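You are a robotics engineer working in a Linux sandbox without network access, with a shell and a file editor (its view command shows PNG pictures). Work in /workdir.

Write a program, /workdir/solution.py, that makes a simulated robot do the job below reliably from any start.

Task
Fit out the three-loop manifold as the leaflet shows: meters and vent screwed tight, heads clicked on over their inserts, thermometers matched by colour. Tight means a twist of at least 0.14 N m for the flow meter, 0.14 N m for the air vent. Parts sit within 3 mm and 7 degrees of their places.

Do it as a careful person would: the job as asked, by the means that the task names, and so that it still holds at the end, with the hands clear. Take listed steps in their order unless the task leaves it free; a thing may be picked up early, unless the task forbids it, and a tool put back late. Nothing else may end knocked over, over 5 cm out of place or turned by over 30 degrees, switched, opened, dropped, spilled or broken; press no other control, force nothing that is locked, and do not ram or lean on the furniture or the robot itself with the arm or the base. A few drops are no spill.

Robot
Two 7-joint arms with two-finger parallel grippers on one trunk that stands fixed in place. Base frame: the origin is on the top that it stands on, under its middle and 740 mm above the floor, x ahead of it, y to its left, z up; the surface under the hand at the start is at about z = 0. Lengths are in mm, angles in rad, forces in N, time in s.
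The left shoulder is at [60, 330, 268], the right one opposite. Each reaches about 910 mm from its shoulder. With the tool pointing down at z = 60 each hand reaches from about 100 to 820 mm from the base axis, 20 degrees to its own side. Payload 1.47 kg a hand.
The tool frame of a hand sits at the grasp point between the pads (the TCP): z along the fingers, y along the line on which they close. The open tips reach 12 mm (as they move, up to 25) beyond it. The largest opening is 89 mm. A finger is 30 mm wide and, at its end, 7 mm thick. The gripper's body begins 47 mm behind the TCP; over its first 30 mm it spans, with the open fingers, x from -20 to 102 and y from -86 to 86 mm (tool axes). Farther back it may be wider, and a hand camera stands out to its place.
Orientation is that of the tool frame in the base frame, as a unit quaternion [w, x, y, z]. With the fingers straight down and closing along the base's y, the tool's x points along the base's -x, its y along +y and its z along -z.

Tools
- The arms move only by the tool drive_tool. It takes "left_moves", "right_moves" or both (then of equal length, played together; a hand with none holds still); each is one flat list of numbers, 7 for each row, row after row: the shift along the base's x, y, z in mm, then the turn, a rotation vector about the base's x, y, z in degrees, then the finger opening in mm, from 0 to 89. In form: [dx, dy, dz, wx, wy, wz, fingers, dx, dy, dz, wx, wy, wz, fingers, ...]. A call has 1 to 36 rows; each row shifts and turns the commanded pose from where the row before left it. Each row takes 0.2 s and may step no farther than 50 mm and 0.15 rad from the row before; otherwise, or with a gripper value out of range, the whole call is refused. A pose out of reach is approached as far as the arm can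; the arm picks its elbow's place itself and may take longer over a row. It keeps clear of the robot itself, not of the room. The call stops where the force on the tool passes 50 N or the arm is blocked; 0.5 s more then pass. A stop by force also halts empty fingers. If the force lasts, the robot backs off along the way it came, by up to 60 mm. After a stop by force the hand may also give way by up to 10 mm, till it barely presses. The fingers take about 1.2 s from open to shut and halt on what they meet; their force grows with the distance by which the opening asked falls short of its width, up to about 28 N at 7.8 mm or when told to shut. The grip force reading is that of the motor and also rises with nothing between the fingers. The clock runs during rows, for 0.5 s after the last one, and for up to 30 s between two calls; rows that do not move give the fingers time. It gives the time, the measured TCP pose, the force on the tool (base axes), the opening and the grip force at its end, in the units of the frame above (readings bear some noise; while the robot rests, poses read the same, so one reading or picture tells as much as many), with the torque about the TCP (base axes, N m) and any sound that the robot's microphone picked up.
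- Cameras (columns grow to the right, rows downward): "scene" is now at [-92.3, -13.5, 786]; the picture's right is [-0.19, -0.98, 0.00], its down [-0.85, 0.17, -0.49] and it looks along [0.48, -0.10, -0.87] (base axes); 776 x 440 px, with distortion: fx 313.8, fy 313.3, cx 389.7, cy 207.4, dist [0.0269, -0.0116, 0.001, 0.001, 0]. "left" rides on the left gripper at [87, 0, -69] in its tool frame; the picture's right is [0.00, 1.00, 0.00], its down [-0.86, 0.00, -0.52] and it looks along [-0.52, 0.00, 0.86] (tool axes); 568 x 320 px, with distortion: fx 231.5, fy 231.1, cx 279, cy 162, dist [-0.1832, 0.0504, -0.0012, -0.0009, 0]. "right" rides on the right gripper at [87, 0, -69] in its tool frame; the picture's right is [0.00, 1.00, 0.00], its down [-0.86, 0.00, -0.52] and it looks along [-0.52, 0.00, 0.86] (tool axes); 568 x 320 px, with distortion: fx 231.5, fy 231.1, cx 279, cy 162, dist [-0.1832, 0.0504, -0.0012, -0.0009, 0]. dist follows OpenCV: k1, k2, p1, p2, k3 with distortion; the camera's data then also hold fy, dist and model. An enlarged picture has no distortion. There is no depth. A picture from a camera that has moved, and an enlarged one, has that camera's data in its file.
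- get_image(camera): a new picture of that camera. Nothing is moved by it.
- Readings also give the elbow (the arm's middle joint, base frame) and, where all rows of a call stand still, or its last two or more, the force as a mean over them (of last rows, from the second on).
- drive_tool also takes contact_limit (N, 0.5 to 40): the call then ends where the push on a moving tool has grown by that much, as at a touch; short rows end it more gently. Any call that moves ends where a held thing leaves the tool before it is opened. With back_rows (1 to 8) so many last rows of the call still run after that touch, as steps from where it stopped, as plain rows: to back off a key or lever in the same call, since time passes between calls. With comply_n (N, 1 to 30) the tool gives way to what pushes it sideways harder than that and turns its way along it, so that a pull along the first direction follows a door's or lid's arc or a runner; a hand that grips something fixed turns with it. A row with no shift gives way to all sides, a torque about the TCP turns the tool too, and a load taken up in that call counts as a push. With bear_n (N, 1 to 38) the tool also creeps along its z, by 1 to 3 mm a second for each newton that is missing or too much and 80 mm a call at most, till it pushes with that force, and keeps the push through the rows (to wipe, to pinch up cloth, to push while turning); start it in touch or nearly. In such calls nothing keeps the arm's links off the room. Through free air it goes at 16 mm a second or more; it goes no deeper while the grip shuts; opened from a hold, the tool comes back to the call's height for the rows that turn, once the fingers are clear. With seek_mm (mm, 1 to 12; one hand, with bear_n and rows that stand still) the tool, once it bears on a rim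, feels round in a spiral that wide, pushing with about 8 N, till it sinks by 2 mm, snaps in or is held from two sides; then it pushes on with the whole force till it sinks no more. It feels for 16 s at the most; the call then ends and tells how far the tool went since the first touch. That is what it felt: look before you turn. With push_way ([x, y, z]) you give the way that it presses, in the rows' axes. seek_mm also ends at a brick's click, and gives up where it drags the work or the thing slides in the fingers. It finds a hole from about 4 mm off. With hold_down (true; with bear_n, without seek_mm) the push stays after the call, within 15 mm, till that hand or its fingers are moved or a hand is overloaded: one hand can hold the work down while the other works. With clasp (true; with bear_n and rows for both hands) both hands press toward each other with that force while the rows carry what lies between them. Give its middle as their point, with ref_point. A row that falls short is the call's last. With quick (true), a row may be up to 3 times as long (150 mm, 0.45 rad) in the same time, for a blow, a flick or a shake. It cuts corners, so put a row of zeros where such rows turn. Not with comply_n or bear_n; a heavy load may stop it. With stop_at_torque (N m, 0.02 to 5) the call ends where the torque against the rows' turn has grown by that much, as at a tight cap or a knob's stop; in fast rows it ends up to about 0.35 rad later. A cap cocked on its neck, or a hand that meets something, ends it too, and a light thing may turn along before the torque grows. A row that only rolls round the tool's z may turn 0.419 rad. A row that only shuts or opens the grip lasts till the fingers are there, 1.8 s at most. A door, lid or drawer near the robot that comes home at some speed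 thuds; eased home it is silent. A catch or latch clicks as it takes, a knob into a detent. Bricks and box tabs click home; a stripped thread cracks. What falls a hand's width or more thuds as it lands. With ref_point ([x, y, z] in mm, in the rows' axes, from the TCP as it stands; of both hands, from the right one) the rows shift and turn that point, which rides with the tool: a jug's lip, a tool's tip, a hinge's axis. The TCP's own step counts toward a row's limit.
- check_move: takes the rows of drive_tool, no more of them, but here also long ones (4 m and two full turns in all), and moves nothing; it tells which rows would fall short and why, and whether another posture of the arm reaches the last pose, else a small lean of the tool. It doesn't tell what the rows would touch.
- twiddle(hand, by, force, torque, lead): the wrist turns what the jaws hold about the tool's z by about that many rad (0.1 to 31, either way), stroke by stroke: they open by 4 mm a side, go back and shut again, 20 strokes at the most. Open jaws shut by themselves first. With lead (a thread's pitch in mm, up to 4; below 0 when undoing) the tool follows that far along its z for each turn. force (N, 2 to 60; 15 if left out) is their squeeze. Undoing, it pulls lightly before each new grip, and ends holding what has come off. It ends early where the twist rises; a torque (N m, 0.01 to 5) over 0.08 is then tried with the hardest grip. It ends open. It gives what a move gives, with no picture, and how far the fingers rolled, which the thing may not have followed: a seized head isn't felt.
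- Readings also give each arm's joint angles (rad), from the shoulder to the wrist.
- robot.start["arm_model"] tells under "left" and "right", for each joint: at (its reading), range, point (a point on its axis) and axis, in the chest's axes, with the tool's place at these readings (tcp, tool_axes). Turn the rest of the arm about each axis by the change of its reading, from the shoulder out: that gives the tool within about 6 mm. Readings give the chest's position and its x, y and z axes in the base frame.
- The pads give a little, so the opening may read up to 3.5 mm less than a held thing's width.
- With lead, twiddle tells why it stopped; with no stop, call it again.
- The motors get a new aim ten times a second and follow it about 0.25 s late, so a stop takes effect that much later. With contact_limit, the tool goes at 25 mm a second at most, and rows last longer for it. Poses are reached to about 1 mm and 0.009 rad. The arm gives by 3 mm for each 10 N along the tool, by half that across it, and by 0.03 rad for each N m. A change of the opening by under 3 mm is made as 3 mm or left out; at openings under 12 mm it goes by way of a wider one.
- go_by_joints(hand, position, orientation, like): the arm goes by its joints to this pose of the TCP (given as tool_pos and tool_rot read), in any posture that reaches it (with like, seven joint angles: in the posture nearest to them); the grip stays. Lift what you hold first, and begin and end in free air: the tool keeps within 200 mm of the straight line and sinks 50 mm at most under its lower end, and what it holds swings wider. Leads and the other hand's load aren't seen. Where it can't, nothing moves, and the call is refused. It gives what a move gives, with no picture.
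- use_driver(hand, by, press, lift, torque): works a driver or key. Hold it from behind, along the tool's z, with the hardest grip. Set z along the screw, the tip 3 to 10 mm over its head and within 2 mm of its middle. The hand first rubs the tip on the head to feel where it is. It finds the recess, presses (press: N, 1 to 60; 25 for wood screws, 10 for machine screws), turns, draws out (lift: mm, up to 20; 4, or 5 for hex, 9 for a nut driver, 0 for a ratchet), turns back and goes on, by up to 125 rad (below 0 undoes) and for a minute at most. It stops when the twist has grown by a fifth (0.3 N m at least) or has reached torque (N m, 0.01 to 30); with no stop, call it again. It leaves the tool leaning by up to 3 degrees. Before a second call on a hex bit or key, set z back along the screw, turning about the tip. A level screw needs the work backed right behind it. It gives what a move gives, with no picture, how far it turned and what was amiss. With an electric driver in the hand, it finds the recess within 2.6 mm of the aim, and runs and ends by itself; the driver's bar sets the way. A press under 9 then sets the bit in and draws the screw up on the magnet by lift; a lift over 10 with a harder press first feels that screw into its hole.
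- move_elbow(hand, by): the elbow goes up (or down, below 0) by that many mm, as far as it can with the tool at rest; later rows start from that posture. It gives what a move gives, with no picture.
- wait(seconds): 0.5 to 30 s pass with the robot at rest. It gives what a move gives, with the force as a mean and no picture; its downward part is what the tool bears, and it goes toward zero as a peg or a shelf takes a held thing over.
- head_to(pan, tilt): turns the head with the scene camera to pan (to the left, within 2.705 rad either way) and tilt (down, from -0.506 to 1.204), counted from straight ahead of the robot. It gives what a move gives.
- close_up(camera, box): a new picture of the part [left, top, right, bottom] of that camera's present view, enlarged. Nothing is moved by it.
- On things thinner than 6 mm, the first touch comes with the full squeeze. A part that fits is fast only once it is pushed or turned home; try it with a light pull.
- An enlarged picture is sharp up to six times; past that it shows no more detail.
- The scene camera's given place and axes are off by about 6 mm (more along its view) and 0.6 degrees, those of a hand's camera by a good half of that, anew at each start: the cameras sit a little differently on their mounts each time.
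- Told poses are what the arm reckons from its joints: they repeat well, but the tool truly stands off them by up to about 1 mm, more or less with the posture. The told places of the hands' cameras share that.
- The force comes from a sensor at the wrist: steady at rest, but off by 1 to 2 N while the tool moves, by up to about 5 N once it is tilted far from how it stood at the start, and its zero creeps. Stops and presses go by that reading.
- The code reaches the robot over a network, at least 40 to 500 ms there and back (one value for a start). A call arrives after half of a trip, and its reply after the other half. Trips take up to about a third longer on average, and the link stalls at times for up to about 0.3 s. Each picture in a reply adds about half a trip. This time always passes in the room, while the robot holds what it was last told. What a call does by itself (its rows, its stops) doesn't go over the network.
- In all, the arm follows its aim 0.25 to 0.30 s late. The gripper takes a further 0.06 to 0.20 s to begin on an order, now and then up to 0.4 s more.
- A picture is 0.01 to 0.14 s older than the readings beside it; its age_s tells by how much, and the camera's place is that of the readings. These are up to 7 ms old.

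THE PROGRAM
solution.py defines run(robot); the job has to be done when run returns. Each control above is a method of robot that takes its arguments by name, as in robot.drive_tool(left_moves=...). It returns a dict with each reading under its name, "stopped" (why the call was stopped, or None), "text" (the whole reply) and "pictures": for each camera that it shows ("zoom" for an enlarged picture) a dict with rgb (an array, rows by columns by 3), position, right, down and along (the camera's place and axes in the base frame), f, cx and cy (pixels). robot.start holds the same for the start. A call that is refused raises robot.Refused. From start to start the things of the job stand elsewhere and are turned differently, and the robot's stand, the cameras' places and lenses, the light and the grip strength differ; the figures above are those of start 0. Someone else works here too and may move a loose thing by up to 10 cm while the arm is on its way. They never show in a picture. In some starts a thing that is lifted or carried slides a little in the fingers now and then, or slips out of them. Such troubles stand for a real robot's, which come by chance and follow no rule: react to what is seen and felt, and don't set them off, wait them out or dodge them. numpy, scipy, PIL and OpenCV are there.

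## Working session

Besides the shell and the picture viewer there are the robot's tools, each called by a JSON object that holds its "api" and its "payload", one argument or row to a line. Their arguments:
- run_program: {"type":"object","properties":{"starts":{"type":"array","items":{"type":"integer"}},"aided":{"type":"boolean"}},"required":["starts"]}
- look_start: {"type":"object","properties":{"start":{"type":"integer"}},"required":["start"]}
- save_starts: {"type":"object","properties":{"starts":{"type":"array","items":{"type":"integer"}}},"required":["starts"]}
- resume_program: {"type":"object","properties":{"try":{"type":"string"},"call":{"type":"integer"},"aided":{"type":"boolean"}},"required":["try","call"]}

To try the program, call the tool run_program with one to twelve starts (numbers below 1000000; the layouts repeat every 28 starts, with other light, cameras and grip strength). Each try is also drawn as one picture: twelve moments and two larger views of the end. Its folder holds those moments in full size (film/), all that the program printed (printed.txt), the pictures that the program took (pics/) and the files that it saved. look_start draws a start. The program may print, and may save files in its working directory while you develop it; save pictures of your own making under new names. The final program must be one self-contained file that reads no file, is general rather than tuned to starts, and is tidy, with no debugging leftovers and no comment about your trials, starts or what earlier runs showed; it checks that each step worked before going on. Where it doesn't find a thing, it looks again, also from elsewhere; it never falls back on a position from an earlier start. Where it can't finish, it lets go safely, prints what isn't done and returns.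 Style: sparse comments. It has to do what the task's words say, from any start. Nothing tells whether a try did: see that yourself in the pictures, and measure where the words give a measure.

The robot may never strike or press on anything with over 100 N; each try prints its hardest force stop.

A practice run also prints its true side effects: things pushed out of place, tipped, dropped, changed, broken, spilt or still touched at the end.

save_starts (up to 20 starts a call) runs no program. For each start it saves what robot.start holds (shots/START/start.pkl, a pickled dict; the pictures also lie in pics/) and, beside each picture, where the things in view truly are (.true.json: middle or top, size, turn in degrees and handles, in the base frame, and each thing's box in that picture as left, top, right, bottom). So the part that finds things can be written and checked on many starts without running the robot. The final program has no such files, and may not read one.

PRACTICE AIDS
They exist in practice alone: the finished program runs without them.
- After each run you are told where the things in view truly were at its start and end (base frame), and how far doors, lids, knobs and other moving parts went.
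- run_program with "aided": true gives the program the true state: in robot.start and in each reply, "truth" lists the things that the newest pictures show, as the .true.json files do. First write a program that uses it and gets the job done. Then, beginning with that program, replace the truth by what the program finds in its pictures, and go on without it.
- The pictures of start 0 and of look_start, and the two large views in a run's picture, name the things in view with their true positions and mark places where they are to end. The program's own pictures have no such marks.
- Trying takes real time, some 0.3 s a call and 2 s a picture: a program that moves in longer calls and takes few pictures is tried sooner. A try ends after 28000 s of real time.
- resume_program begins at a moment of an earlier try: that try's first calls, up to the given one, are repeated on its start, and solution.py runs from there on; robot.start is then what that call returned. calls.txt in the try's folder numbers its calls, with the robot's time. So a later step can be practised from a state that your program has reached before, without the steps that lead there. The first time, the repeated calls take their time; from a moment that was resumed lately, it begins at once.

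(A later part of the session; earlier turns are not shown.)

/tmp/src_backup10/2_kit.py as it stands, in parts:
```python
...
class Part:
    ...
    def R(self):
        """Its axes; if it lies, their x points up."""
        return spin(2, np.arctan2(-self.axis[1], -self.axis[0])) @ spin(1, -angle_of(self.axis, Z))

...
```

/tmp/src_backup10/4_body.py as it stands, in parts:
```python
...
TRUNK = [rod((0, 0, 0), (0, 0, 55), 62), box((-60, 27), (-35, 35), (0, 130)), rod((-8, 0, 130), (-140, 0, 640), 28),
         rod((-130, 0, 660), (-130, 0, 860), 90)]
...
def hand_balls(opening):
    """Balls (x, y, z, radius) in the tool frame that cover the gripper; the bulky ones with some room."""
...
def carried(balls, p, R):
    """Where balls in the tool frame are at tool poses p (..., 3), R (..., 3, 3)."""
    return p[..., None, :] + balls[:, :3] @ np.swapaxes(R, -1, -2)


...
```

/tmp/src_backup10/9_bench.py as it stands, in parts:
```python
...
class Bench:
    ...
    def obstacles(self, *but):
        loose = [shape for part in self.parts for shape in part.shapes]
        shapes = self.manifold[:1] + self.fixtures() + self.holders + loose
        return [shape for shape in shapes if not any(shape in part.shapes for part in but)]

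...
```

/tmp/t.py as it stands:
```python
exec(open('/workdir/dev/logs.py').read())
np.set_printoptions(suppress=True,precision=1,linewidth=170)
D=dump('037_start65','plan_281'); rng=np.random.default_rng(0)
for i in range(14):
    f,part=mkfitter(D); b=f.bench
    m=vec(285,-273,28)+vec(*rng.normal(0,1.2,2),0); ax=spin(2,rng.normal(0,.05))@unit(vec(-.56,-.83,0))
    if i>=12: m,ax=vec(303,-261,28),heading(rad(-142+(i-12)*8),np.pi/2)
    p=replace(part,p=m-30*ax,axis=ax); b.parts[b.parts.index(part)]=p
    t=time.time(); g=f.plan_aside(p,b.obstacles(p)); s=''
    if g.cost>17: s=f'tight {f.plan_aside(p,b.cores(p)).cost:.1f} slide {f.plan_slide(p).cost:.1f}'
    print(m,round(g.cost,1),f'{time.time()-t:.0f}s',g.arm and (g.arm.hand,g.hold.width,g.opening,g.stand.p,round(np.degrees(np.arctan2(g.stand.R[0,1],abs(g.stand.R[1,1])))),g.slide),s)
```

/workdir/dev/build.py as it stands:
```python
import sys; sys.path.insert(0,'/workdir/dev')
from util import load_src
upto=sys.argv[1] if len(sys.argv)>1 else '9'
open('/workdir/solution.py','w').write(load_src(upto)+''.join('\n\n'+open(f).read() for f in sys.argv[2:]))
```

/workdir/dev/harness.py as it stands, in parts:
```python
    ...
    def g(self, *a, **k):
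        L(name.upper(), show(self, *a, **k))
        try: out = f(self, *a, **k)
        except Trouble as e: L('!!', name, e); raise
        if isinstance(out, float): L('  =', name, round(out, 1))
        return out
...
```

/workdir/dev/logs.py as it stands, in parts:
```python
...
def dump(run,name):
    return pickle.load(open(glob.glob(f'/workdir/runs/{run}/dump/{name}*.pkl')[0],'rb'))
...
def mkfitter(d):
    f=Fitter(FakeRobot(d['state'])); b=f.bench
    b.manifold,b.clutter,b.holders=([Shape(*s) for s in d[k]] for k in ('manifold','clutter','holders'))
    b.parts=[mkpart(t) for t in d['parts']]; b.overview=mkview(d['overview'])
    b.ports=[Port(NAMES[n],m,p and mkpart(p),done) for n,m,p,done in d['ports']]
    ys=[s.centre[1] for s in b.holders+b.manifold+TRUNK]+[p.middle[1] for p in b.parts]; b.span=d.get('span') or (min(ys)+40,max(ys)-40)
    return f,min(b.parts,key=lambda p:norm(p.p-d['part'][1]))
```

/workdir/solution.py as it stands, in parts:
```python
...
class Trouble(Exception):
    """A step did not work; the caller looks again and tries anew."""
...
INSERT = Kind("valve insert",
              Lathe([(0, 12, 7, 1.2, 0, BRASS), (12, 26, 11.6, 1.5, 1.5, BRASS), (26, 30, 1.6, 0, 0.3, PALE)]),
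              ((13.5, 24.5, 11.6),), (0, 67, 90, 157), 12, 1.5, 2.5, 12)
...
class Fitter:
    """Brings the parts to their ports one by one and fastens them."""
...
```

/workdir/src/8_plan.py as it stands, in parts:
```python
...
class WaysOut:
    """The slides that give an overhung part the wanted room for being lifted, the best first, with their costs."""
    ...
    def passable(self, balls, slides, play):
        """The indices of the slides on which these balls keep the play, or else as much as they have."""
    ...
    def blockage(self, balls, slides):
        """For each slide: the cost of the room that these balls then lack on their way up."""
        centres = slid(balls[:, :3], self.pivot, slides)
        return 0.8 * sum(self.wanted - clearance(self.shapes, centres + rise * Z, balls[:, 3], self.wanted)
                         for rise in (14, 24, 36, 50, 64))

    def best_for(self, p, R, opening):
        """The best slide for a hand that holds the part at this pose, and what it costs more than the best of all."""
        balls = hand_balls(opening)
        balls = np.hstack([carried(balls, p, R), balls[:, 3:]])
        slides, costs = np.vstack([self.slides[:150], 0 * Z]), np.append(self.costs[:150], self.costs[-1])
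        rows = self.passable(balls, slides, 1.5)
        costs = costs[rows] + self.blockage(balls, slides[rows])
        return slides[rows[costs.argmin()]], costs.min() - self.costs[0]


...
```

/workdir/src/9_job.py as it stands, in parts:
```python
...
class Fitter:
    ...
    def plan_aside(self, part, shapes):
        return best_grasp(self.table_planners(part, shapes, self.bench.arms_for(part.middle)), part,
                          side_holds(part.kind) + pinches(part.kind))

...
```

```bash
cd /workdir; cat > /tmp/t2.py <<'E'
exec(open('/workdir/dev/logs.py').read())
np.set_printoptions(suppress=True,precision=1,linewidth=170)
D=dump('040_start261','plan_312_25')
f,part=mkfitter(D); b=f.bench
W=WaysOut(b.obstacles(part)+TRUNK,part,1.5)
print(part.middle,part.axis,len(W.slides),W.costs[[0,10,50,149,300,-1]] if len(W.slides)>300 else W.costs)
print(np.c_[W.slides*(1,1,57.3),W.costs][:25])
log=[]
bf=WaysOut.best_for
def spy(self,p,R,opening):
    out=bf(self,p,R,opening)
    balls = hand_balls(opening); balls = np.hstack([carried(balls, p, R), balls[:, 3:]])
    rows=self.passable(balls,self.slides,1.5)
    c=self.costs[rows]+self.blockage(balls,self.slides[rows])
    log.append((p,opening,np.degrees(np.arctan2(R[0,1],R[1,1])),out,len(rows),c.min() if len(rows) else None,self.slides[rows[c.argmin()]]*(1,1,57.3) if len(rows) else None, rows[c.argmin()] if len(rows) else None))
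    return out
WaysOut.best_for=spy
t=time.time(); g=f.plan_aside(part,b.obstacles(part)); print(g.cost,time.time()-t,len(log))
for l in sorted(log,key=lambda l:l[5] or 99)[:20]: print(l)
E
python3 /tmp/t2.py
```

```text
[ 285.9 -272.7   28. ] [-0.5 -0.9  0. ] 723 [ 0.5  0.7  1.   2.2 14.  44.5]
[[  0.  -24.    0.    0.5]
 [ -4.    0.   45.    0.6]
 [  0.  -28.    0.    0.6]
 [  4.  -28.    0.    0.6]
 [  8.  -28.    0.    0.6]
 [ -4.   -4.   45.    0.6]
 [  0.  -32.    0.    0.6]
 [  4.  -24.  -15.    0.6]
 [  4.  -32.    0.    0.6]
 [ -4.   -8.   45.    0.7]
 [  8.  -32.    0.    0.7]
 [  0.  -20.   30.    0.7]
 [  0.  -28.   15.    0.7]
 [  0.   36.    0.    0.7]
 [  0.  -36.    0.    0.7]
 [  4.  -20.   30.    0.7]
 [ -4.  -20.   30.    0.7]
 [  4.  -28.  -15.    0.7]
 [  4.  -28.   15.    0.7]
 [ -4.  -12.   45.    0.7]
 [  4.  -36.    0.    0.7]
 [  8.  -36.    0.    0.7]
 [  0.  -24.   30.    0.8]
 [  0.  -32.   15.    0.8]
 [  4.  -24.   30.    0.8]]
47.856811484686034 11.843785047531128 20
(array([ 286. , -272.4,   37.8]), 60, np.float64(-168.347249336459), (array([0., 0., 0.]), np.float64(44.021776360018904)), 3, np.float64(3.597559266053588), array([ -4., -12.,  15.]), np.int64(175))
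(array([ 286. , -272.4,   37.8]), 60, np.float64(-168.347249336459), (array([0., 0., 0.]), np.float64(44.021776360018904)), 3, np.float64(3.597559266053588), array([ -4., -12.,  15.]), np.int64(175))
(array([ 286.1, -272.3,   48.8]), 60, np.float64(-168.347249336459), (array([0., 0., 0.]), np.float64(44.021776360018904)), 33, np.float64(5.564619524279913), array([ 0., 24., 15.]), np.int64(191))
(array([ 286. , -272.2,   49.6]), 56, np.float64(-178.3478762372374), (array([0., 0., 0.]), np.float64(44.021776360018904)), 30, np.float64(5.564619524279913), array([ 0., 24., 15.]), np.int64(191))
(array([ 286. , -272.2,   46.6]), 56, np.float64(-178.3478762372374), (array([0., 0., 0.]), np.float64(44.021776360018904)), 22, np.float64(5.564619524279913), array([ 0., 24., 15.]), np.int64(191))
(array([ 286.1, -272.3,   48.8]), 60, np.float64(-168.347249336459), (array([0., 0., 0.]), np.float64(44.021776360018904)), 33, np.float64(5.564619524279913), array([ 0., 24., 15.]), np.int64(191))
(array([ 286. , -272.2,   49.6]), 56, np.float64(-178.3478762372374), (array([0., 0., 0.]), np.float64(44.021776360018904)), 30, np.float64(5.564619524279913), array([ 0., 24., 15.]), np.int64(191))
(array([ 286. , -272.2,   46.6]), 56, np.float64(-178.3478762372374), (array([0., 0., 0.]), np.float64(44.021776360018904)), 22, np.float64(5.564619524279913), array([ 0., 24., 15.]), np.int64(191))
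(array([ 289.9, -271.5,   50.2]), 52, np.float64(171.6517902275395), (array([0., 0., 0.]), np.float64(44.021776360018904)), 11, np.float64(9.356566423499547), array([ 0., 20.,  0.]), np.int64(235))
(array([ 289.9, -271.5,   50.2]), 52, np.float64(171.6517902275395), (array([0., 0., 0.]), np.float64(44.021776360018904)), 11, np.float64(9.356566423499547), array([ 0., 20.,  0.]), np.int64(235))
(array([ 286. , -272.4,   41.8]), 60, np.float64(-168.347249336459), (array([0., 0., 0.]), np.float64(44.021776360018904)), 5, np.float64(9.699780858876245), array([-4., -8., 15.]), np.int64(242))
(array([ 286. , -272.3,   45.8]), 60, np.float64(-168.347249336459), (array([0., 0., 0.]), np.float64(44.021776360018904)), 19, np.float64(9.699780858876245), array([-4., -8., 15.]), np.int64(242))
(array([ 286. , -272.4,   41.8]), 60, np.float64(-168.347249336459), (array([0., 0., 0.]), np.float64(44.021776360018904)), 5, np.float64(9.699780858876245), array([-4., -8., 15.]), np.int64(242))
(array([ 286. , -272.3,   45.8]), 60, np.float64(-168.347249336459), (array([0., 0., 0.]), np.float64(44.021776360018904)), 19, np.float64(9.699780858876245), array([-4., -8., 15.]), np.int64(242))
(array([ 292.7, -267.2,   51.7]), 52, np.float64(172.54137589887202), (array([0., 0., 0.]), np.float64(44.021776360018904)), 10, np.float64(12.953358293382276), array([ 0., 16.,  0.]), np.int64(287))
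(array([ 293.3, -267.6,   48.8]), 52, np.float64(172.54137589887202), (array([0., 0., 0.]), np.float64(44.021776360018904)), 9, np.float64(12.953358293382276), array([ 0., 16.,  0.]), np.int64(287))
(array([ 292.7, -267.2,   51.7]), 52, np.float64(172.54137589887202), (array([0., 0., 0.]), np.float64(44.021776360018904)), 10, np.float64(12.953358293382276), array([ 0., 16.,  0.]), np.int64(287))
(array([ 293.3, -267.6,   48.8]), 52, np.float64(172.54137589887202), (array([0., 0., 0.]), np.float64(44.021776360018904)), 9, np.float64(12.953358293382276), array([ 0., 16.,  0.]), np.int64(287))
(array([ 294.2, -268.2,   45. ]), 52, np.float64(172.54137589887202), (array([0., 0., 0.]), np.float64(44.021776360018904)), 6, np.float64(16.380767623648197), array([ 0., 12.,  0.]), np.int64(351))
(array([ 294.2, -268.2,   45. ]), 52, np.float64(172.54137589887202), (array([0., 0., 0.]), np.float64(44.021776360018904)), 6, np.float64(16.380767623648197), array([ 0., 12.,  0.]), np.int64(351))
```

```bash
cd /workdir; python3 - <<'E'
s=open('src/8_plan.py').read()
s=s.replace("np.vstack([self.slides[:150], 0 * Z]), np.append(self.costs[:150], self.costs[-1])","np.vstack([self.slides[:400], 0 * Z]), np.append(self.costs[:400], self.costs[-1])")
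open('src/8_plan.py','w').write(s)
E
sed -i 's/range(14)/range(16)/; s/i>=12/i>=14/; s/(i-12)/(i-14)/' /tmp/t.py; timeout 570 python3 /tmp/t.py
```

```text
[ 285.2 -273.2   28. ] 4.9 10s ('left', 52, np.float64(61.0), array([ 289.1, -272.3,   50.3]), 8, array([  0. , -24. ,   0.3])) 
[ 285.1 -273.6   28. ] 4.9 10s ('left', 52, np.float64(61.0), array([ 289.1, -272.8,   50.3]), 7, array([  0. , -20. ,   0.3])) 
[ 286.6 -271.9   28. ] 10.0 11s ('left', 56, np.float64(70.0), array([ 286.6, -271.6,   49.6]), -6, array([ 0. , 24. ,  0.3])) 
[ 283.5 -273.7   28. ] 7.9 10s ('left', 60, np.float64(65.0), array([ 287.4, -274.5,   45.8]), -14, array([ 0. , 24. ,  0.5])) 
[ 282.2 -273.3   28. ] 9.8 7s ('left', 52, np.float64(61.0), array([ 290.2, -272.6,   50.3]), 2, array([ 0. , 16. ,  0.3])) 
[ 284.1 -273.7   28. ] 8.4 13s ('left', 56, np.float64(65.0), array([ 284.1, -273.4,   49.6]), -5, array([  0. , -12. ,   0.3])) 
[ 285.5 -271.7   28. ] 5.6 14s ('left', 50, np.float64(59.0), array([ 289.3, -270.7,   50.6]), 16, array([  0., -28.,   0.])) 
[ 286.6 -273.8   28. ] 5.8 13s ('left', 50, np.float64(52.6), array([ 290.5, -272.6,   50.6]), 17, array([  0., -28.,   0.])) 
[ 286.1 -272.9   28. ] 9.8 10s ('left', 52, np.float64(61.0), array([ 290.1, -272.3,   50.3]), 4, array([ 0., 24.,  0.])) 
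[ 283.9 -273.5   28. ] 5.8 10s ('left', 56, np.float64(65.0), array([ 283.9, -273.3,   49.6]), -3, array([  0. , -16. ,   0.3])) 
[ 283.8 -273.3   28. ] 8.6 11s ('left', 56, np.float64(65.0), array([ 283.8, -273. ,   49.6]), -4, array([  0. , -12. ,   0.3])) 
[ 285.6 -272.7   28. ] 5.6 14s ('left', 50, np.float64(55.0), array([ 289.5, -271.6,   50.6]), 17, array([  0., -28.,   0.])) 
[ 284.2 -273.2   28. ] 7.8 11s ('left', 50, np.float64(55.0), array([ 288. , -271.9,   50.6]), 18, array([  0., -24.,   0.])) 
[ 286.8 -274.5   28. ] 9.5 11s ('left', 56, np.float64(65.0), array([ 286.8, -274.3,   49.6]), 0, array([  0. , -12. ,   0.3])) 
[ 303. -261.   28.] inf 6s None tight inf slide inf
[ 303. -261.   28.] 52.0 22s ('left', 50, np.float64(59.0), array([ 291. , -257.9,   48.5]), 5, array([0., 0., 0.])) tight 52.0 slide inf
```

```bash
cd /workdir; cat dev/harness.py > /tmp/h_vent.py; cat >> /tmp/h_vent.py <<'E'
_cp = Fitter.complete
def _cp1(self, port):
    if port.kind is INSERT: raise Trouble('enough')
    _cp(self, port)
Fitter.complete = _cp1
E
python3 dev/build.py 9 /tmp/h_vent.py && python3 -c "import ast;ast.parse(open('solution.py').read());print('ok')"
```

```text
ok
```

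{"api": "run_program", "payload": {
  "starts": [289,317,345,373,401,429,457,485,513,541],
  "aided": true
}}

```text
start 289: the program ran to its end; ended at 1386 s after 475 calls; force stops 0; side effects: none; picture: runs/041_start289/film.png
truly, at the start (base frame, mm): valve insert middle [155.0, 151.0, 15.0], turned -95.0 degrees; valve insert middle [359.0, 48.0, 12.0], turned -34.0 degrees; valve insert middle [488.0, 92.0, 15.0], turned 69.0 degrees; blue thermometer middle [247.0, 198.0, 20.0], turned 88.0 degrees; red thermometer middle [425.0, 265.0, 18.0], turned -138.0 degrees; actuator head middle [382.0, -563.0, 27.0], turned -122.0 degrees; flow meter middle [208.0, -420.0, 14.0], turned 146.0 degrees; actuator head middle [284.0, -630.0, 20.0], turned 154.0 degrees; flow meter middle [293.0, -438.0, 13.0], turned -93.0 degrees; actuator head middle [161.0, -572.0, 20.0], turned 62.0 degrees; flow meter middle [338.0, -495.0, 45.0], turned -90.0 degrees; air vent middle [285.0, -273.0, 30.0], turned 143.0 degrees; valve holder middle [359.0, 136.0, 12.0], turned -96.0 degrees; manifold leaflet middle [600.0, -202.0, 133.0], turned -93.0 degrees
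truly, at the end (base frame, mm): valve insert middle [155.0, 151.0, 15.0], turned -95.0 degrees; valve insert middle [359.0, 48.0, 12.0], turned -34.0 degrees; valve insert middle [488.0, 92.0, 15.0], turned 69.0 degrees; blue thermometer middle [247.0, 198.0, 20.0], turned 88.0 degrees; red thermometer middle [425.0, 265.0, 18.0], turned -138.0 degrees; actuator head middle [382.0, -563.0, 27.0], turned -122.0 degrees; flow meter middle [336.0, -130.0, 115.0], turned 11.0 degrees; actuator head middle [284.0, -630.0, 20.0], turned 154.0 degrees; flow meter middle [336.0, -195.0, 115.0], turned 63.0 degrees; actuator head middle [161.0, -572.0, 20.0], turned 62.0 degrees; flow meter middle [336.0, -260.0, 115.0], turned 109.0 degrees; air vent middle [336.0, -323.0, 114.0], turned -30.0 degrees
flow meter: the fingers shut to 0 mm, not on the part as planned
air vent: it is no longer where it was
air vent: it is caught under something
Stopped: enough
Not done: valve insert, valve insert, valve insert, actuator head, actuator head, actuator head, red thermometer, blue thermometer
sim 1385 real 932 cpu 77

start 317: the program ran to its end; ended at 1090 s after 400 calls; force stops 0; side effects: none; picture: runs/041_start317/film.png
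truly, at the start (base frame, mm): valve insert middle [155.0, 151.0, 15.0], turned -95.0 degrees; valve insert middle [359.0, 48.0, 12.0], turned -34.0 degrees; valve insert middle [488.0, 92.0, 15.0], turned 69.0 degrees; blue thermometer middle [247.0, 198.0, 20.0], turned 88.0 degrees; red thermometer middle [425.0, 265.0, 18.0], turned -138.0 degrees; actuator head middle [382.0, -563.0, 27.0], turned -122.0 degrees; flow meter middle [207.0, -420.0, 14.0], turned 146.0 degrees; actuator head middle [284.0, -630.0, 20.0], turned 154.0 degrees; flow meter middle [292.0, -438.0, 13.0], turned -93.0 degrees; actuator head middle [161.0, -572.0, 20.0], turned 62.0 degrees; flow meter middle [338.0, -495.0, 45.0], turned -90.0 degrees; air vent middle [285.0, -273.0, 30.0], turned 143.0 degrees; valve holder middle [359.0, 136.0, 12.0], turned -96.0 degrees; manifold leaflet middle [600.0, -202.0, 133.0], turned -93.0 degrees
truly, at the end (base frame, mm): valve insert middle [155.0, 151.0, 15.0], turned -95.0 degrees; valve insert middle [359.0, 48.0, 12.0], turned -34.0 degrees; valve insert middle [488.0, 92.0, 15.0], turned 69.0 degrees; blue thermometer middle [247.0, 198.0, 20.0], turned 88.0 degrees; red thermometer middle [425.0, 265.0, 18.0], turned -138.0 degrees; actuator head middle [382.0, -563.0, 27.0], turned -122.0 degrees; flow meter middle [336.0, -130.0, 115.0], turned 25.0 degrees; actuator head middle [284.0, -630.0, 20.0], turned 154.0 degrees; flow meter middle [336.0, -260.0, 115.0], turned -79.0 degrees; actuator head middle [161.0, -572.0, 20.0], turned 62.0 degrees; flow meter middle [336.0, -195.0, 115.0], turned 34.0 degrees; air vent middle [336.0, -323.0, 114.0], turned -32.0 degrees
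flow meter: the right hand did not get up: stopped in row 7 (right hand): the held thing left the tool
air vent: it is caught under something
Stopped: enough
Not done: valve insert, valve insert, valve insert, actuator head, actuator head, actuator head, red thermometer, blue thermometer
sim 1090 real 769 cpu 51

start 345: the program ran to its end; ended at 1104 s after 440 calls; force stops 0; side effects: none; picture: runs/041_start345/film.png
truly, at the start (base frame, mm): valve insert middle [155.0, 151.0, 15.0], turned -95.0 degrees; valve insert middle [359.0, 48.0, 12.0], turned -34.0 degrees; valve insert middle [488.0, 92.0, 15.0], turned 69.0 degrees; blue thermometer middle [247.0, 198.0, 20.0], turned 88.0 degrees; red thermometer middle [425.0, 265.0, 18.0], turned -138.0 degrees; actuator head middle [382.0, -563.0, 27.0], turned -122.0 degrees; flow meter middle [207.0, -420.0, 14.0], turned 146.0 degrees; actuator head middle [284.0, -630.0, 20.0], turned 154.0 degrees; flow meter middle [292.0, -438.0, 13.0], turned -93.0 degrees; actuator head middle [161.0, -572.0, 20.0], turned 62.0 degrees; flow meter middle [338.0, -495.0, 45.0], turned -90.0 degrees; air vent middle [285.0, -273.0, 30.0], turned 143.0 degrees; manifold leaflet middle [600.0, -202.0, 133.0], turned -93.0 degrees; valve holder middle [359.0, 136.0, 12.0], turned -96.0 degrees
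truly, at the end (base frame, mm): valve insert middle [155.0, 151.0, 15.0], turned -95.0 degrees; valve insert middle [359.0, 48.0, 12.0], turned -34.0 degrees; valve insert middle [488.0, 92.0, 15.0], turned 69.0 degrees; blue thermometer middle [247.0, 198.0, 20.0], turned 88.0 degrees; red thermometer middle [425.0, 265.0, 18.0], turned -138.0 degrees; actuator head middle [382.0, -563.0, 27.0], turned -122.0 degrees; flow meter middle [336.0, -130.0, 115.0], turned -18.0 degrees; actuator head middle [284.0, -630.0, 20.0], turned 154.0 degrees; flow meter middle [336.0, -195.0, 115.0], turned -39.0 degrees; actuator head middle [161.0, -572.0, 20.0], turned 62.0 degrees; flow meter middle [336.0, -260.0, 115.0], turned -151.0 degrees; air vent middle [336.0, -323.0, 114.0], turned 38.0 degrees
air vent: it is caught under something
air vent: the fingers met something on their way down
Stopped: enough
Not done: valve insert, valve insert, valve insert, actuator head, actuator head, actuator head, red thermometer, blue thermometer
sim 1104 real 806 cpu 69

start 373: the program ran to its end; ended at 952 s after 366 calls; force stops 0; side effects: none; picture: runs/041_start373/film.png
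truly, at the start (base frame, mm): valve insert middle [155.0, 151.0, 15.0], turned -95.0 degrees; valve insert middle [359.0, 48.0, 12.0], turned -34.0 degrees; valve insert middle [488.0, 92.0, 15.0], turned 69.0 degrees; blue thermometer middle [247.0, 198.0, 20.0], turned 88.0 degrees; red thermometer middle [425.0, 265.0, 18.0], turned -138.0 degrees; actuator head middle [382.0, -563.0, 27.0], turned -122.0 degrees; flow meter middle [208.0, -420.0, 14.0], turned 146.0 degrees; actuator head middle [284.0, -630.0, 20.0], turned 154.0 degrees; flow meter middle [293.0, -438.0, 13.0], turned -93.0 degrees; actuator head middle [161.0, -572.0, 20.0], turned 62.0 degrees; flow meter middle [338.0, -495.0, 45.0], turned -90.0 degrees; air vent middle [285.0, -273.0, 30.0], turned 143.0 degrees; manifold leaflet middle [600.0, -202.0, 133.0], turned -93.0 degrees; valve holder middle [359.0, 136.0, 12.0], turned -96.0 degrees
truly, at the end (base frame, mm): valve insert middle [155.0, 151.0, 15.0], turned -95.0 degrees; valve insert middle [359.0, 48.0, 12.0], turned -34.0 degrees; valve insert middle [488.0, 92.0, 15.0], turned 69.0 degrees; blue thermometer middle [247.0, 198.0, 20.0], turned 88.0 degrees; red thermometer middle [425.0, 265.0, 18.0], turned -138.0 degrees; actuator head middle [382.0, -563.0, 27.0], turned -122.0 degrees; flow meter middle [336.0, -130.0, 115.0], turned 28.0 degrees; actuator head middle [284.0, -630.0, 20.0], turned 154.0 degrees; flow meter middle [336.0, -195.0, 115.0], turned 8.0 degrees; actuator head middle [161.0, -572.0, 20.0], turned 62.0 degrees; flow meter middle [336.0, -260.0, 115.0], turned -136.0 degrees; air vent middle [336.0, -323.0, 114.0], turned 15.0 degrees
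Stopped: enough
Not done: valve insert, valve insert, valve insert, actuator head, actuator head, actuator head, red thermometer, blue thermometer
sim 952 real 700 cpu 44

start 401: the program ran to its end; ended at 1258 s after 431 calls; force stops 0; side effects: none; picture: runs/041_start401/film.png
truly, at the start (base frame, mm): valve insert middle [155.0, 151.0, 15.0], turned -95.0 degrees; valve insert middle [359.0, 48.0, 12.0], turned -34.0 degrees; valve insert middle [488.0, 92.0, 15.0], turned 69.0 degrees; blue thermometer middle [247.0, 198.0, 20.0], turned 88.0 degrees; red thermometer middle [425.0, 265.0, 18.0], turned -138.0 degrees; actuator head middle [382.0, -563.0, 27.0], turned -122.0 degrees; flow meter middle [207.0, -420.0, 14.0], turned 146.0 degrees; actuator head middle [284.0, -630.0, 20.0], turned 154.0 degrees; flow meter middle [292.0, -438.0, 13.0], turned -93.0 degrees; actuator head middle [161.0, -572.0, 20.0], turned 62.0 degrees; flow meter middle [338.0, -495.0, 45.0], turned -90.0 degrees; air vent middle [285.0, -273.0, 30.0], turned 143.0 degrees; valve holder middle [359.0, 136.0, 12.0], turned -96.0 degrees; manifold leaflet middle [600.0, -202.0, 133.0], turned -93.0 degrees; meter holder middle [310.0, -495.0, 12.0], turned -90.0 degrees
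truly, at the end (base frame, mm): valve insert middle [155.0, 151.0, 15.0], turned -95.0 degrees; valve insert middle [359.0, 48.0, 12.0], turned -34.0 degrees; valve insert middle [488.0, 92.0, 15.0], turned 69.0 degrees; blue thermometer middle [247.0, 198.0, 20.0], turned 88.0 degrees; red thermometer middle [425.0, 265.0, 18.0], turned -138.0 degrees; actuator head middle [382.0, -563.0, 27.0], turned -122.0 degrees; flow meter middle [336.0, -130.0, 115.0], turned 0.0 degrees; actuator head middle [284.0, -630.0, 20.0], turned 154.0 degrees; flow meter middle [336.0, -195.0, 115.0], turned -9.0 degrees; actuator head middle [161.0, -572.0, 20.0], turned 62.0 degrees; flow meter middle [336.0, -260.0, 115.0], turned 31.0 degrees; air vent middle [336.0, -323.0, 114.0], turned 12.0 degrees
air vent: it is caught under something
air vent: it is no longer where it was
Stopped: enough
Not done: valve insert, valve insert, valve insert, actuator head, actuator head, actuator head, red thermometer, blue thermometer
sim 1258 real 867 cpu 69

start 429: the program ran to its end; ended at 982 s after 358 calls; force stops 0; side effects: none; picture: runs/041_start429/film.png
truly, at the start (base frame, mm): valve insert middle [155.0, 151.0, 15.0], turned -95.0 degrees; valve insert middle [359.0, 48.0, 12.0], turned -34.0 degrees; valve insert middle [488.0, 92.0, 15.0], turned 69.0 degrees; blue thermometer middle [247.0, 198.0, 20.0], turned 88.0 degrees; red thermometer middle [425.0, 265.0, 18.0], turned -138.0 degrees; actuator head middle [382.0, -563.0, 27.0], turned -122.0 degrees; flow meter middle [207.0, -420.0, 14.0], turned 146.0 degrees; actuator head middle [284.0, -630.0, 20.0], turned 154.0 degrees; flow meter middle [292.0, -438.0, 13.0], turned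 -93.0 degrees; actuator head middle [161.0, -572.0, 20.0], turned 62.0 degrees; flow meter middle [338.0, -495.0, 45.0], turned -90.0 degrees; air vent middle [285.0, -273.0, 30.0], turned 143.0 degrees; manifold leaflet middle [600.0, -202.0, 133.0], turned -93.0 degrees; valve holder middle [359.0, 136.0, 12.0], turned -96.0 degrees
truly, at the end (base frame, mm): valve insert middle [155.0, 151.0, 15.0], turned -95.0 degrees; valve insert middle [359.0, 48.0, 12.0], turned -34.0 degrees; valve insert middle [488.0, 92.0, 15.0], turned 69.0 degrees; blue thermometer middle [247.0, 198.0, 20.0], turned 88.0 degrees; red thermometer middle [425.0, 265.0, 18.0], turned -138.0 degrees; actuator head middle [382.0, -563.0, 27.0], turned -122.0 degrees; flow meter middle [336.0, -130.0, 115.0], turned 31.0 degrees; actuator head middle [284.0, -630.0, 20.0], turned 154.0 degrees; flow meter middle [336.0, -195.0, 115.0], turned 28.0 degrees; actuator head middle [161.0, -572.0, 20.0], turned 62.0 degrees; flow meter middle [336.0, -260.0, 115.0], turned -55.0 degrees; air vent middle [336.0, -323.0, 114.0], turned 36.0 degrees
Stopped: enough
Not done: valve insert, valve insert, valve insert, actuator head, actuator head, actuator head, red thermometer, blue thermometer
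sim 982 real 725 cpu 54

start 457: the program ran to its end; ended at 1210 s after 469 calls; force stops 0; side effects: none; picture: runs/041_start457/film.png
truly, at the start (base frame, mm): valve insert middle [155.0, 151.0, 15.0], turned -95.0 degrees; valve insert middle [359.0, 48.0, 12.0], turned -34.0 degrees; valve insert middle [488.0, 92.0, 15.0], turned 69.0 degrees; blue thermometer middle [247.0, 198.0, 20.0], turned 88.0 degrees; red thermometer middle [425.0, 265.0, 18.0], turned -138.0 degrees; actuator head middle [382.0, -563.0, 27.0], turned -122.0 degrees; flow meter middle [208.0, -420.0, 14.0], turned 146.0 degrees; actuator head middle [284.0, -630.0, 20.0], turned 154.0 degrees; flow meter middle [293.0, -438.0, 13.0], turned -93.0 degrees; actuator head middle [161.0, -572.0, 20.0], turned 62.0 degrees; flow meter middle [338.0, -495.0, 45.0], turned -90.0 degrees; air vent middle [285.0, -273.0, 30.0], turned 143.0 degrees; valve holder middle [359.0, 136.0, 12.0], turned -96.0 degrees; manifold leaflet middle [600.0, -202.0, 133.0], turned -93.0 degrees
truly, at the end (base frame, mm): valve insert middle [155.0, 151.0, 15.0], turned -95.0 degrees; valve insert middle [359.0, 48.0, 12.0], turned -34.0 degrees; valve insert middle [488.0, 92.0, 15.0], turned 69.0 degrees; blue thermometer middle [247.0, 198.0, 20.0], turned 88.0 degrees; red thermometer middle [425.0, 265.0, 18.0], turned -138.0 degrees; actuator head middle [382.0, -563.0, 27.0], turned -122.0 degrees; flow meter middle [336.0, -130.0, 115.0], turned -75.0 degrees; actuator head middle [284.0, -630.0, 20.0], turned 154.0 degrees; flow meter middle [336.0, -195.0, 115.0], turned -12.0 degrees; actuator head middle [161.0, -572.0, 20.0], turned 62.0 degrees; flow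 meter middle [336.0, -260.0, 115.0], turned 9.0 degrees; air vent middle [336.0, -323.0, 114.0], turned 91.0 degrees
air vent: it is no longer where it was
air vent: it is caught under something
air vent: it is no longer where it was
air vent: it is no longer where it was
Stopped: enough
Not done: valve insert, valve insert, valve insert, actuator head, actuator head, actuator head, red thermometer, blue thermometer
sim 1210 real 892 cpu 100

start 485: the program ran to its end; ended at 1075 s after 365 calls; force stops 0; side effects: none; picture: runs/041_start485/film.png
truly, at the start (base frame, mm): valve insert middle [155.0, 151.0, 15.0], turned -95.0 degrees; valve insert middle [359.0, 48.0, 12.0], turned -34.0 degrees; valve insert middle [488.0, 92.0, 15.0], turned 69.0 degrees; blue thermometer middle [247.0, 198.0, 20.0], turned 88.0 degrees; red thermometer middle [425.0, 265.0, 18.0], turned -138.0 degrees; actuator head middle [382.0, -563.0, 27.0], turned -122.0 degrees; flow meter middle [207.0, -420.0, 14.0], turned 146.0 degrees; actuator head middle [284.0, -630.0, 20.0], turned 154.0 degrees; flow meter middle [292.0, -438.0, 13.0], turned -93.0 degrees; actuator head middle [161.0, -572.0, 20.0], turned 62.0 degrees; flow meter middle [338.0, -495.0, 45.0], turned -90.0 degrees; air vent middle [285.0, -273.0, 30.0], turned 143.0 degrees; valve holder middle [359.0, 136.0, 12.0], turned -96.0 degrees; manifold leaflet middle [600.0, -202.0, 133.0], turned -93.0 degrees
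truly, at the end (base frame, mm): valve insert middle [155.0, 151.0, 15.0], turned -95.0 degrees; valve insert middle [359.0, 48.0, 12.0], turned -34.0 degrees; valve insert middle [488.0, 92.0, 15.0], turned 69.0 degrees; blue thermometer middle [247.0, 198.0, 20.0], turned 88.0 degrees; red thermometer middle [425.0, 265.0, 18.0], turned -138.0 degrees; actuator head middle [382.0, -563.0, 27.0], turned -122.0 degrees; flow meter middle [336.0, -130.0, 115.0], turned 27.0 degrees; actuator head middle [284.0, -630.0, 20.0], turned 154.0 degrees; flow meter middle [336.0, -195.0, 115.0], turned 14.0 degrees; actuator head middle [161.0, -572.0, 20.0], turned 62.0 degrees; flow meter middle [336.0, -260.0, 115.0], turned 19.0 degrees; air vent middle [336.0, -323.0, 114.0], turned 14.0 degrees
Stopped: enough
Not done: valve insert, valve insert, valve insert, actuator head, actuator head, actuator head, red thermometer, blue thermometer
sim 1074 real 752 cpu 43

start 513: the program ran to its end; ended at 973 s after 363 calls; force stops 0; side effects: none; picture: runs/041_start513/film.png
truly, at the start (base frame, mm): valve insert middle [155.0, 151.0, 15.0], turned -95.0 degrees; valve insert middle [359.0, 48.0, 12.0], turned -34.0 degrees; valve insert middle [488.0, 92.0, 15.0], turned 69.0 degrees; blue thermometer middle [247.0, 198.0, 20.0], turned 88.0 degrees; red thermometer middle [425.0, 265.0, 18.0], turned -138.0 degrees; actuator head middle [382.0, -563.0, 27.0], turned -122.0 degrees; flow meter middle [207.0, -420.0, 14.0], turned 146.0 degrees; actuator head middle [284.0, -630.0, 20.0], turned 154.0 degrees; flow meter middle [292.0, -438.0, 13.0], turned -93.0 degrees; actuator head middle [161.0, -572.0, 20.0], turned 62.0 degrees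; flow meter middle [338.0, -495.0, 45.0], turned -90.0 degrees; air vent middle [285.0, -273.0, 30.0], turned 143.0 degrees; manifold leaflet middle [600.0, -202.0, 133.0], turned -93.0 degrees; valve holder middle [359.0, 136.0, 12.0], turned -96.0 degrees; meter holder middle [310.0, -495.0, 12.0], turned -90.0 degrees
truly, at the end (base frame, mm): valve insert middle [155.0, 151.0, 15.0], turned -95.0 degrees; valve insert middle [359.0, 48.0, 12.0], turned -34.0 degrees; valve insert middle [488.0, 92.0, 15.0], turned 69.0 degrees; blue thermometer middle [247.0, 198.0, 20.0], turned 88.0 degrees; red thermometer middle [425.0, 265.0, 18.0], turned -138.0 degrees; actuator head middle [382.0, -563.0, 27.0], turned -122.0 degrees; flow meter middle [336.0, -130.0, 115.0], turned 14.0 degrees; actuator head middle [284.0, -630.0, 20.0], turned 154.0 degrees; flow meter middle [336.0, -195.0, 115.0], turned -9.0 degrees; actuator head middle [161.0, -572.0, 20.0], turned 62.0 degrees; flow meter middle [336.0, -260.0, 115.0], turned 156.0 degrees; air vent middle [336.0, -323.0, 114.0], turned 17.0 degrees
Stopped: enough
Not done: valve insert, valve insert, valve insert, actuator head, actuator head, actuator head, red thermometer, blue thermometer
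sim 973 real 709 cpu 41

start 541: the program ran to its end; ended at 1246 s after 427 calls; force stops 0; side effects: none; picture: runs/041_start541/film.png
truly, at the start (base frame, mm): valve insert middle [155.0, 151.0, 15.0], turned -95.0 degrees; valve insert middle [359.0, 48.0, 12.0], turned -34.0 degrees; valve insert middle [488.0, 92.0, 15.0], turned 69.0 degrees; blue thermometer middle [247.0, 198.0, 20.0], turned 88.0 degrees; red thermometer middle [425.0, 265.0, 18.0], turned -138.0 degrees; actuator head middle [382.0, -563.0, 27.0], turned -122.0 degrees; flow meter middle [207.0, -420.0, 14.0], turned 146.0 degrees; actuator head middle [284.0, -630.0, 20.0], turned 154.0 degrees; flow meter middle [292.0, -438.0, 13.0], turned -93.0 degrees; actuator head middle [161.0, -572.0, 20.0], turned 62.0 degrees; flow meter middle [338.0, -495.0, 45.0], turned -90.0 degrees; air vent middle [285.0, -273.0, 30.0], turned 143.0 degrees; valve holder middle [359.0, 136.0, 12.0], turned -96.0 degrees; manifold leaflet middle [600.0, -202.0, 133.0], turned -93.0 degrees
truly, at the end (base frame, mm): valve insert middle [155.0, 151.0, 15.0], turned -95.0 degrees; valve insert middle [359.0, 48.0, 12.0], turned -34.0 degrees; valve insert middle [488.0, 92.0, 15.0], turned 69.0 degrees; blue thermometer middle [247.0, 198.0, 20.0], turned 88.0 degrees; red thermometer middle [425.0, 265.0, 18.0], turned -138.0 degrees; actuator head middle [382.0, -563.0, 27.0], turned -122.0 degrees; flow meter middle [336.0, -260.0, 115.0], turned 53.0 degrees; actuator head middle [284.0, -630.0, 20.0], turned 154.0 degrees; flow meter middle [336.0, -130.0, 115.0], turned -11.0 degrees; actuator head middle [161.0, -572.0, 20.0], turned 62.0 degrees; flow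 meter middle [336.0, -195.0, 115.0], turned 44.0 degrees; air vent middle [336.0, -323.0, 114.0], turned -54.0 degrees
flow meter: it slipped out of the fingers
flow meter: the right hand did not get up: stopped in row 8 (right hand): the held thing left the tool
Stopped: enough
Not done: valve insert, valve insert, valve insert, actuator head, actuator head, actuator head, red thermometer, blue thermometer
sim 1246 real 862 cpu 63
```

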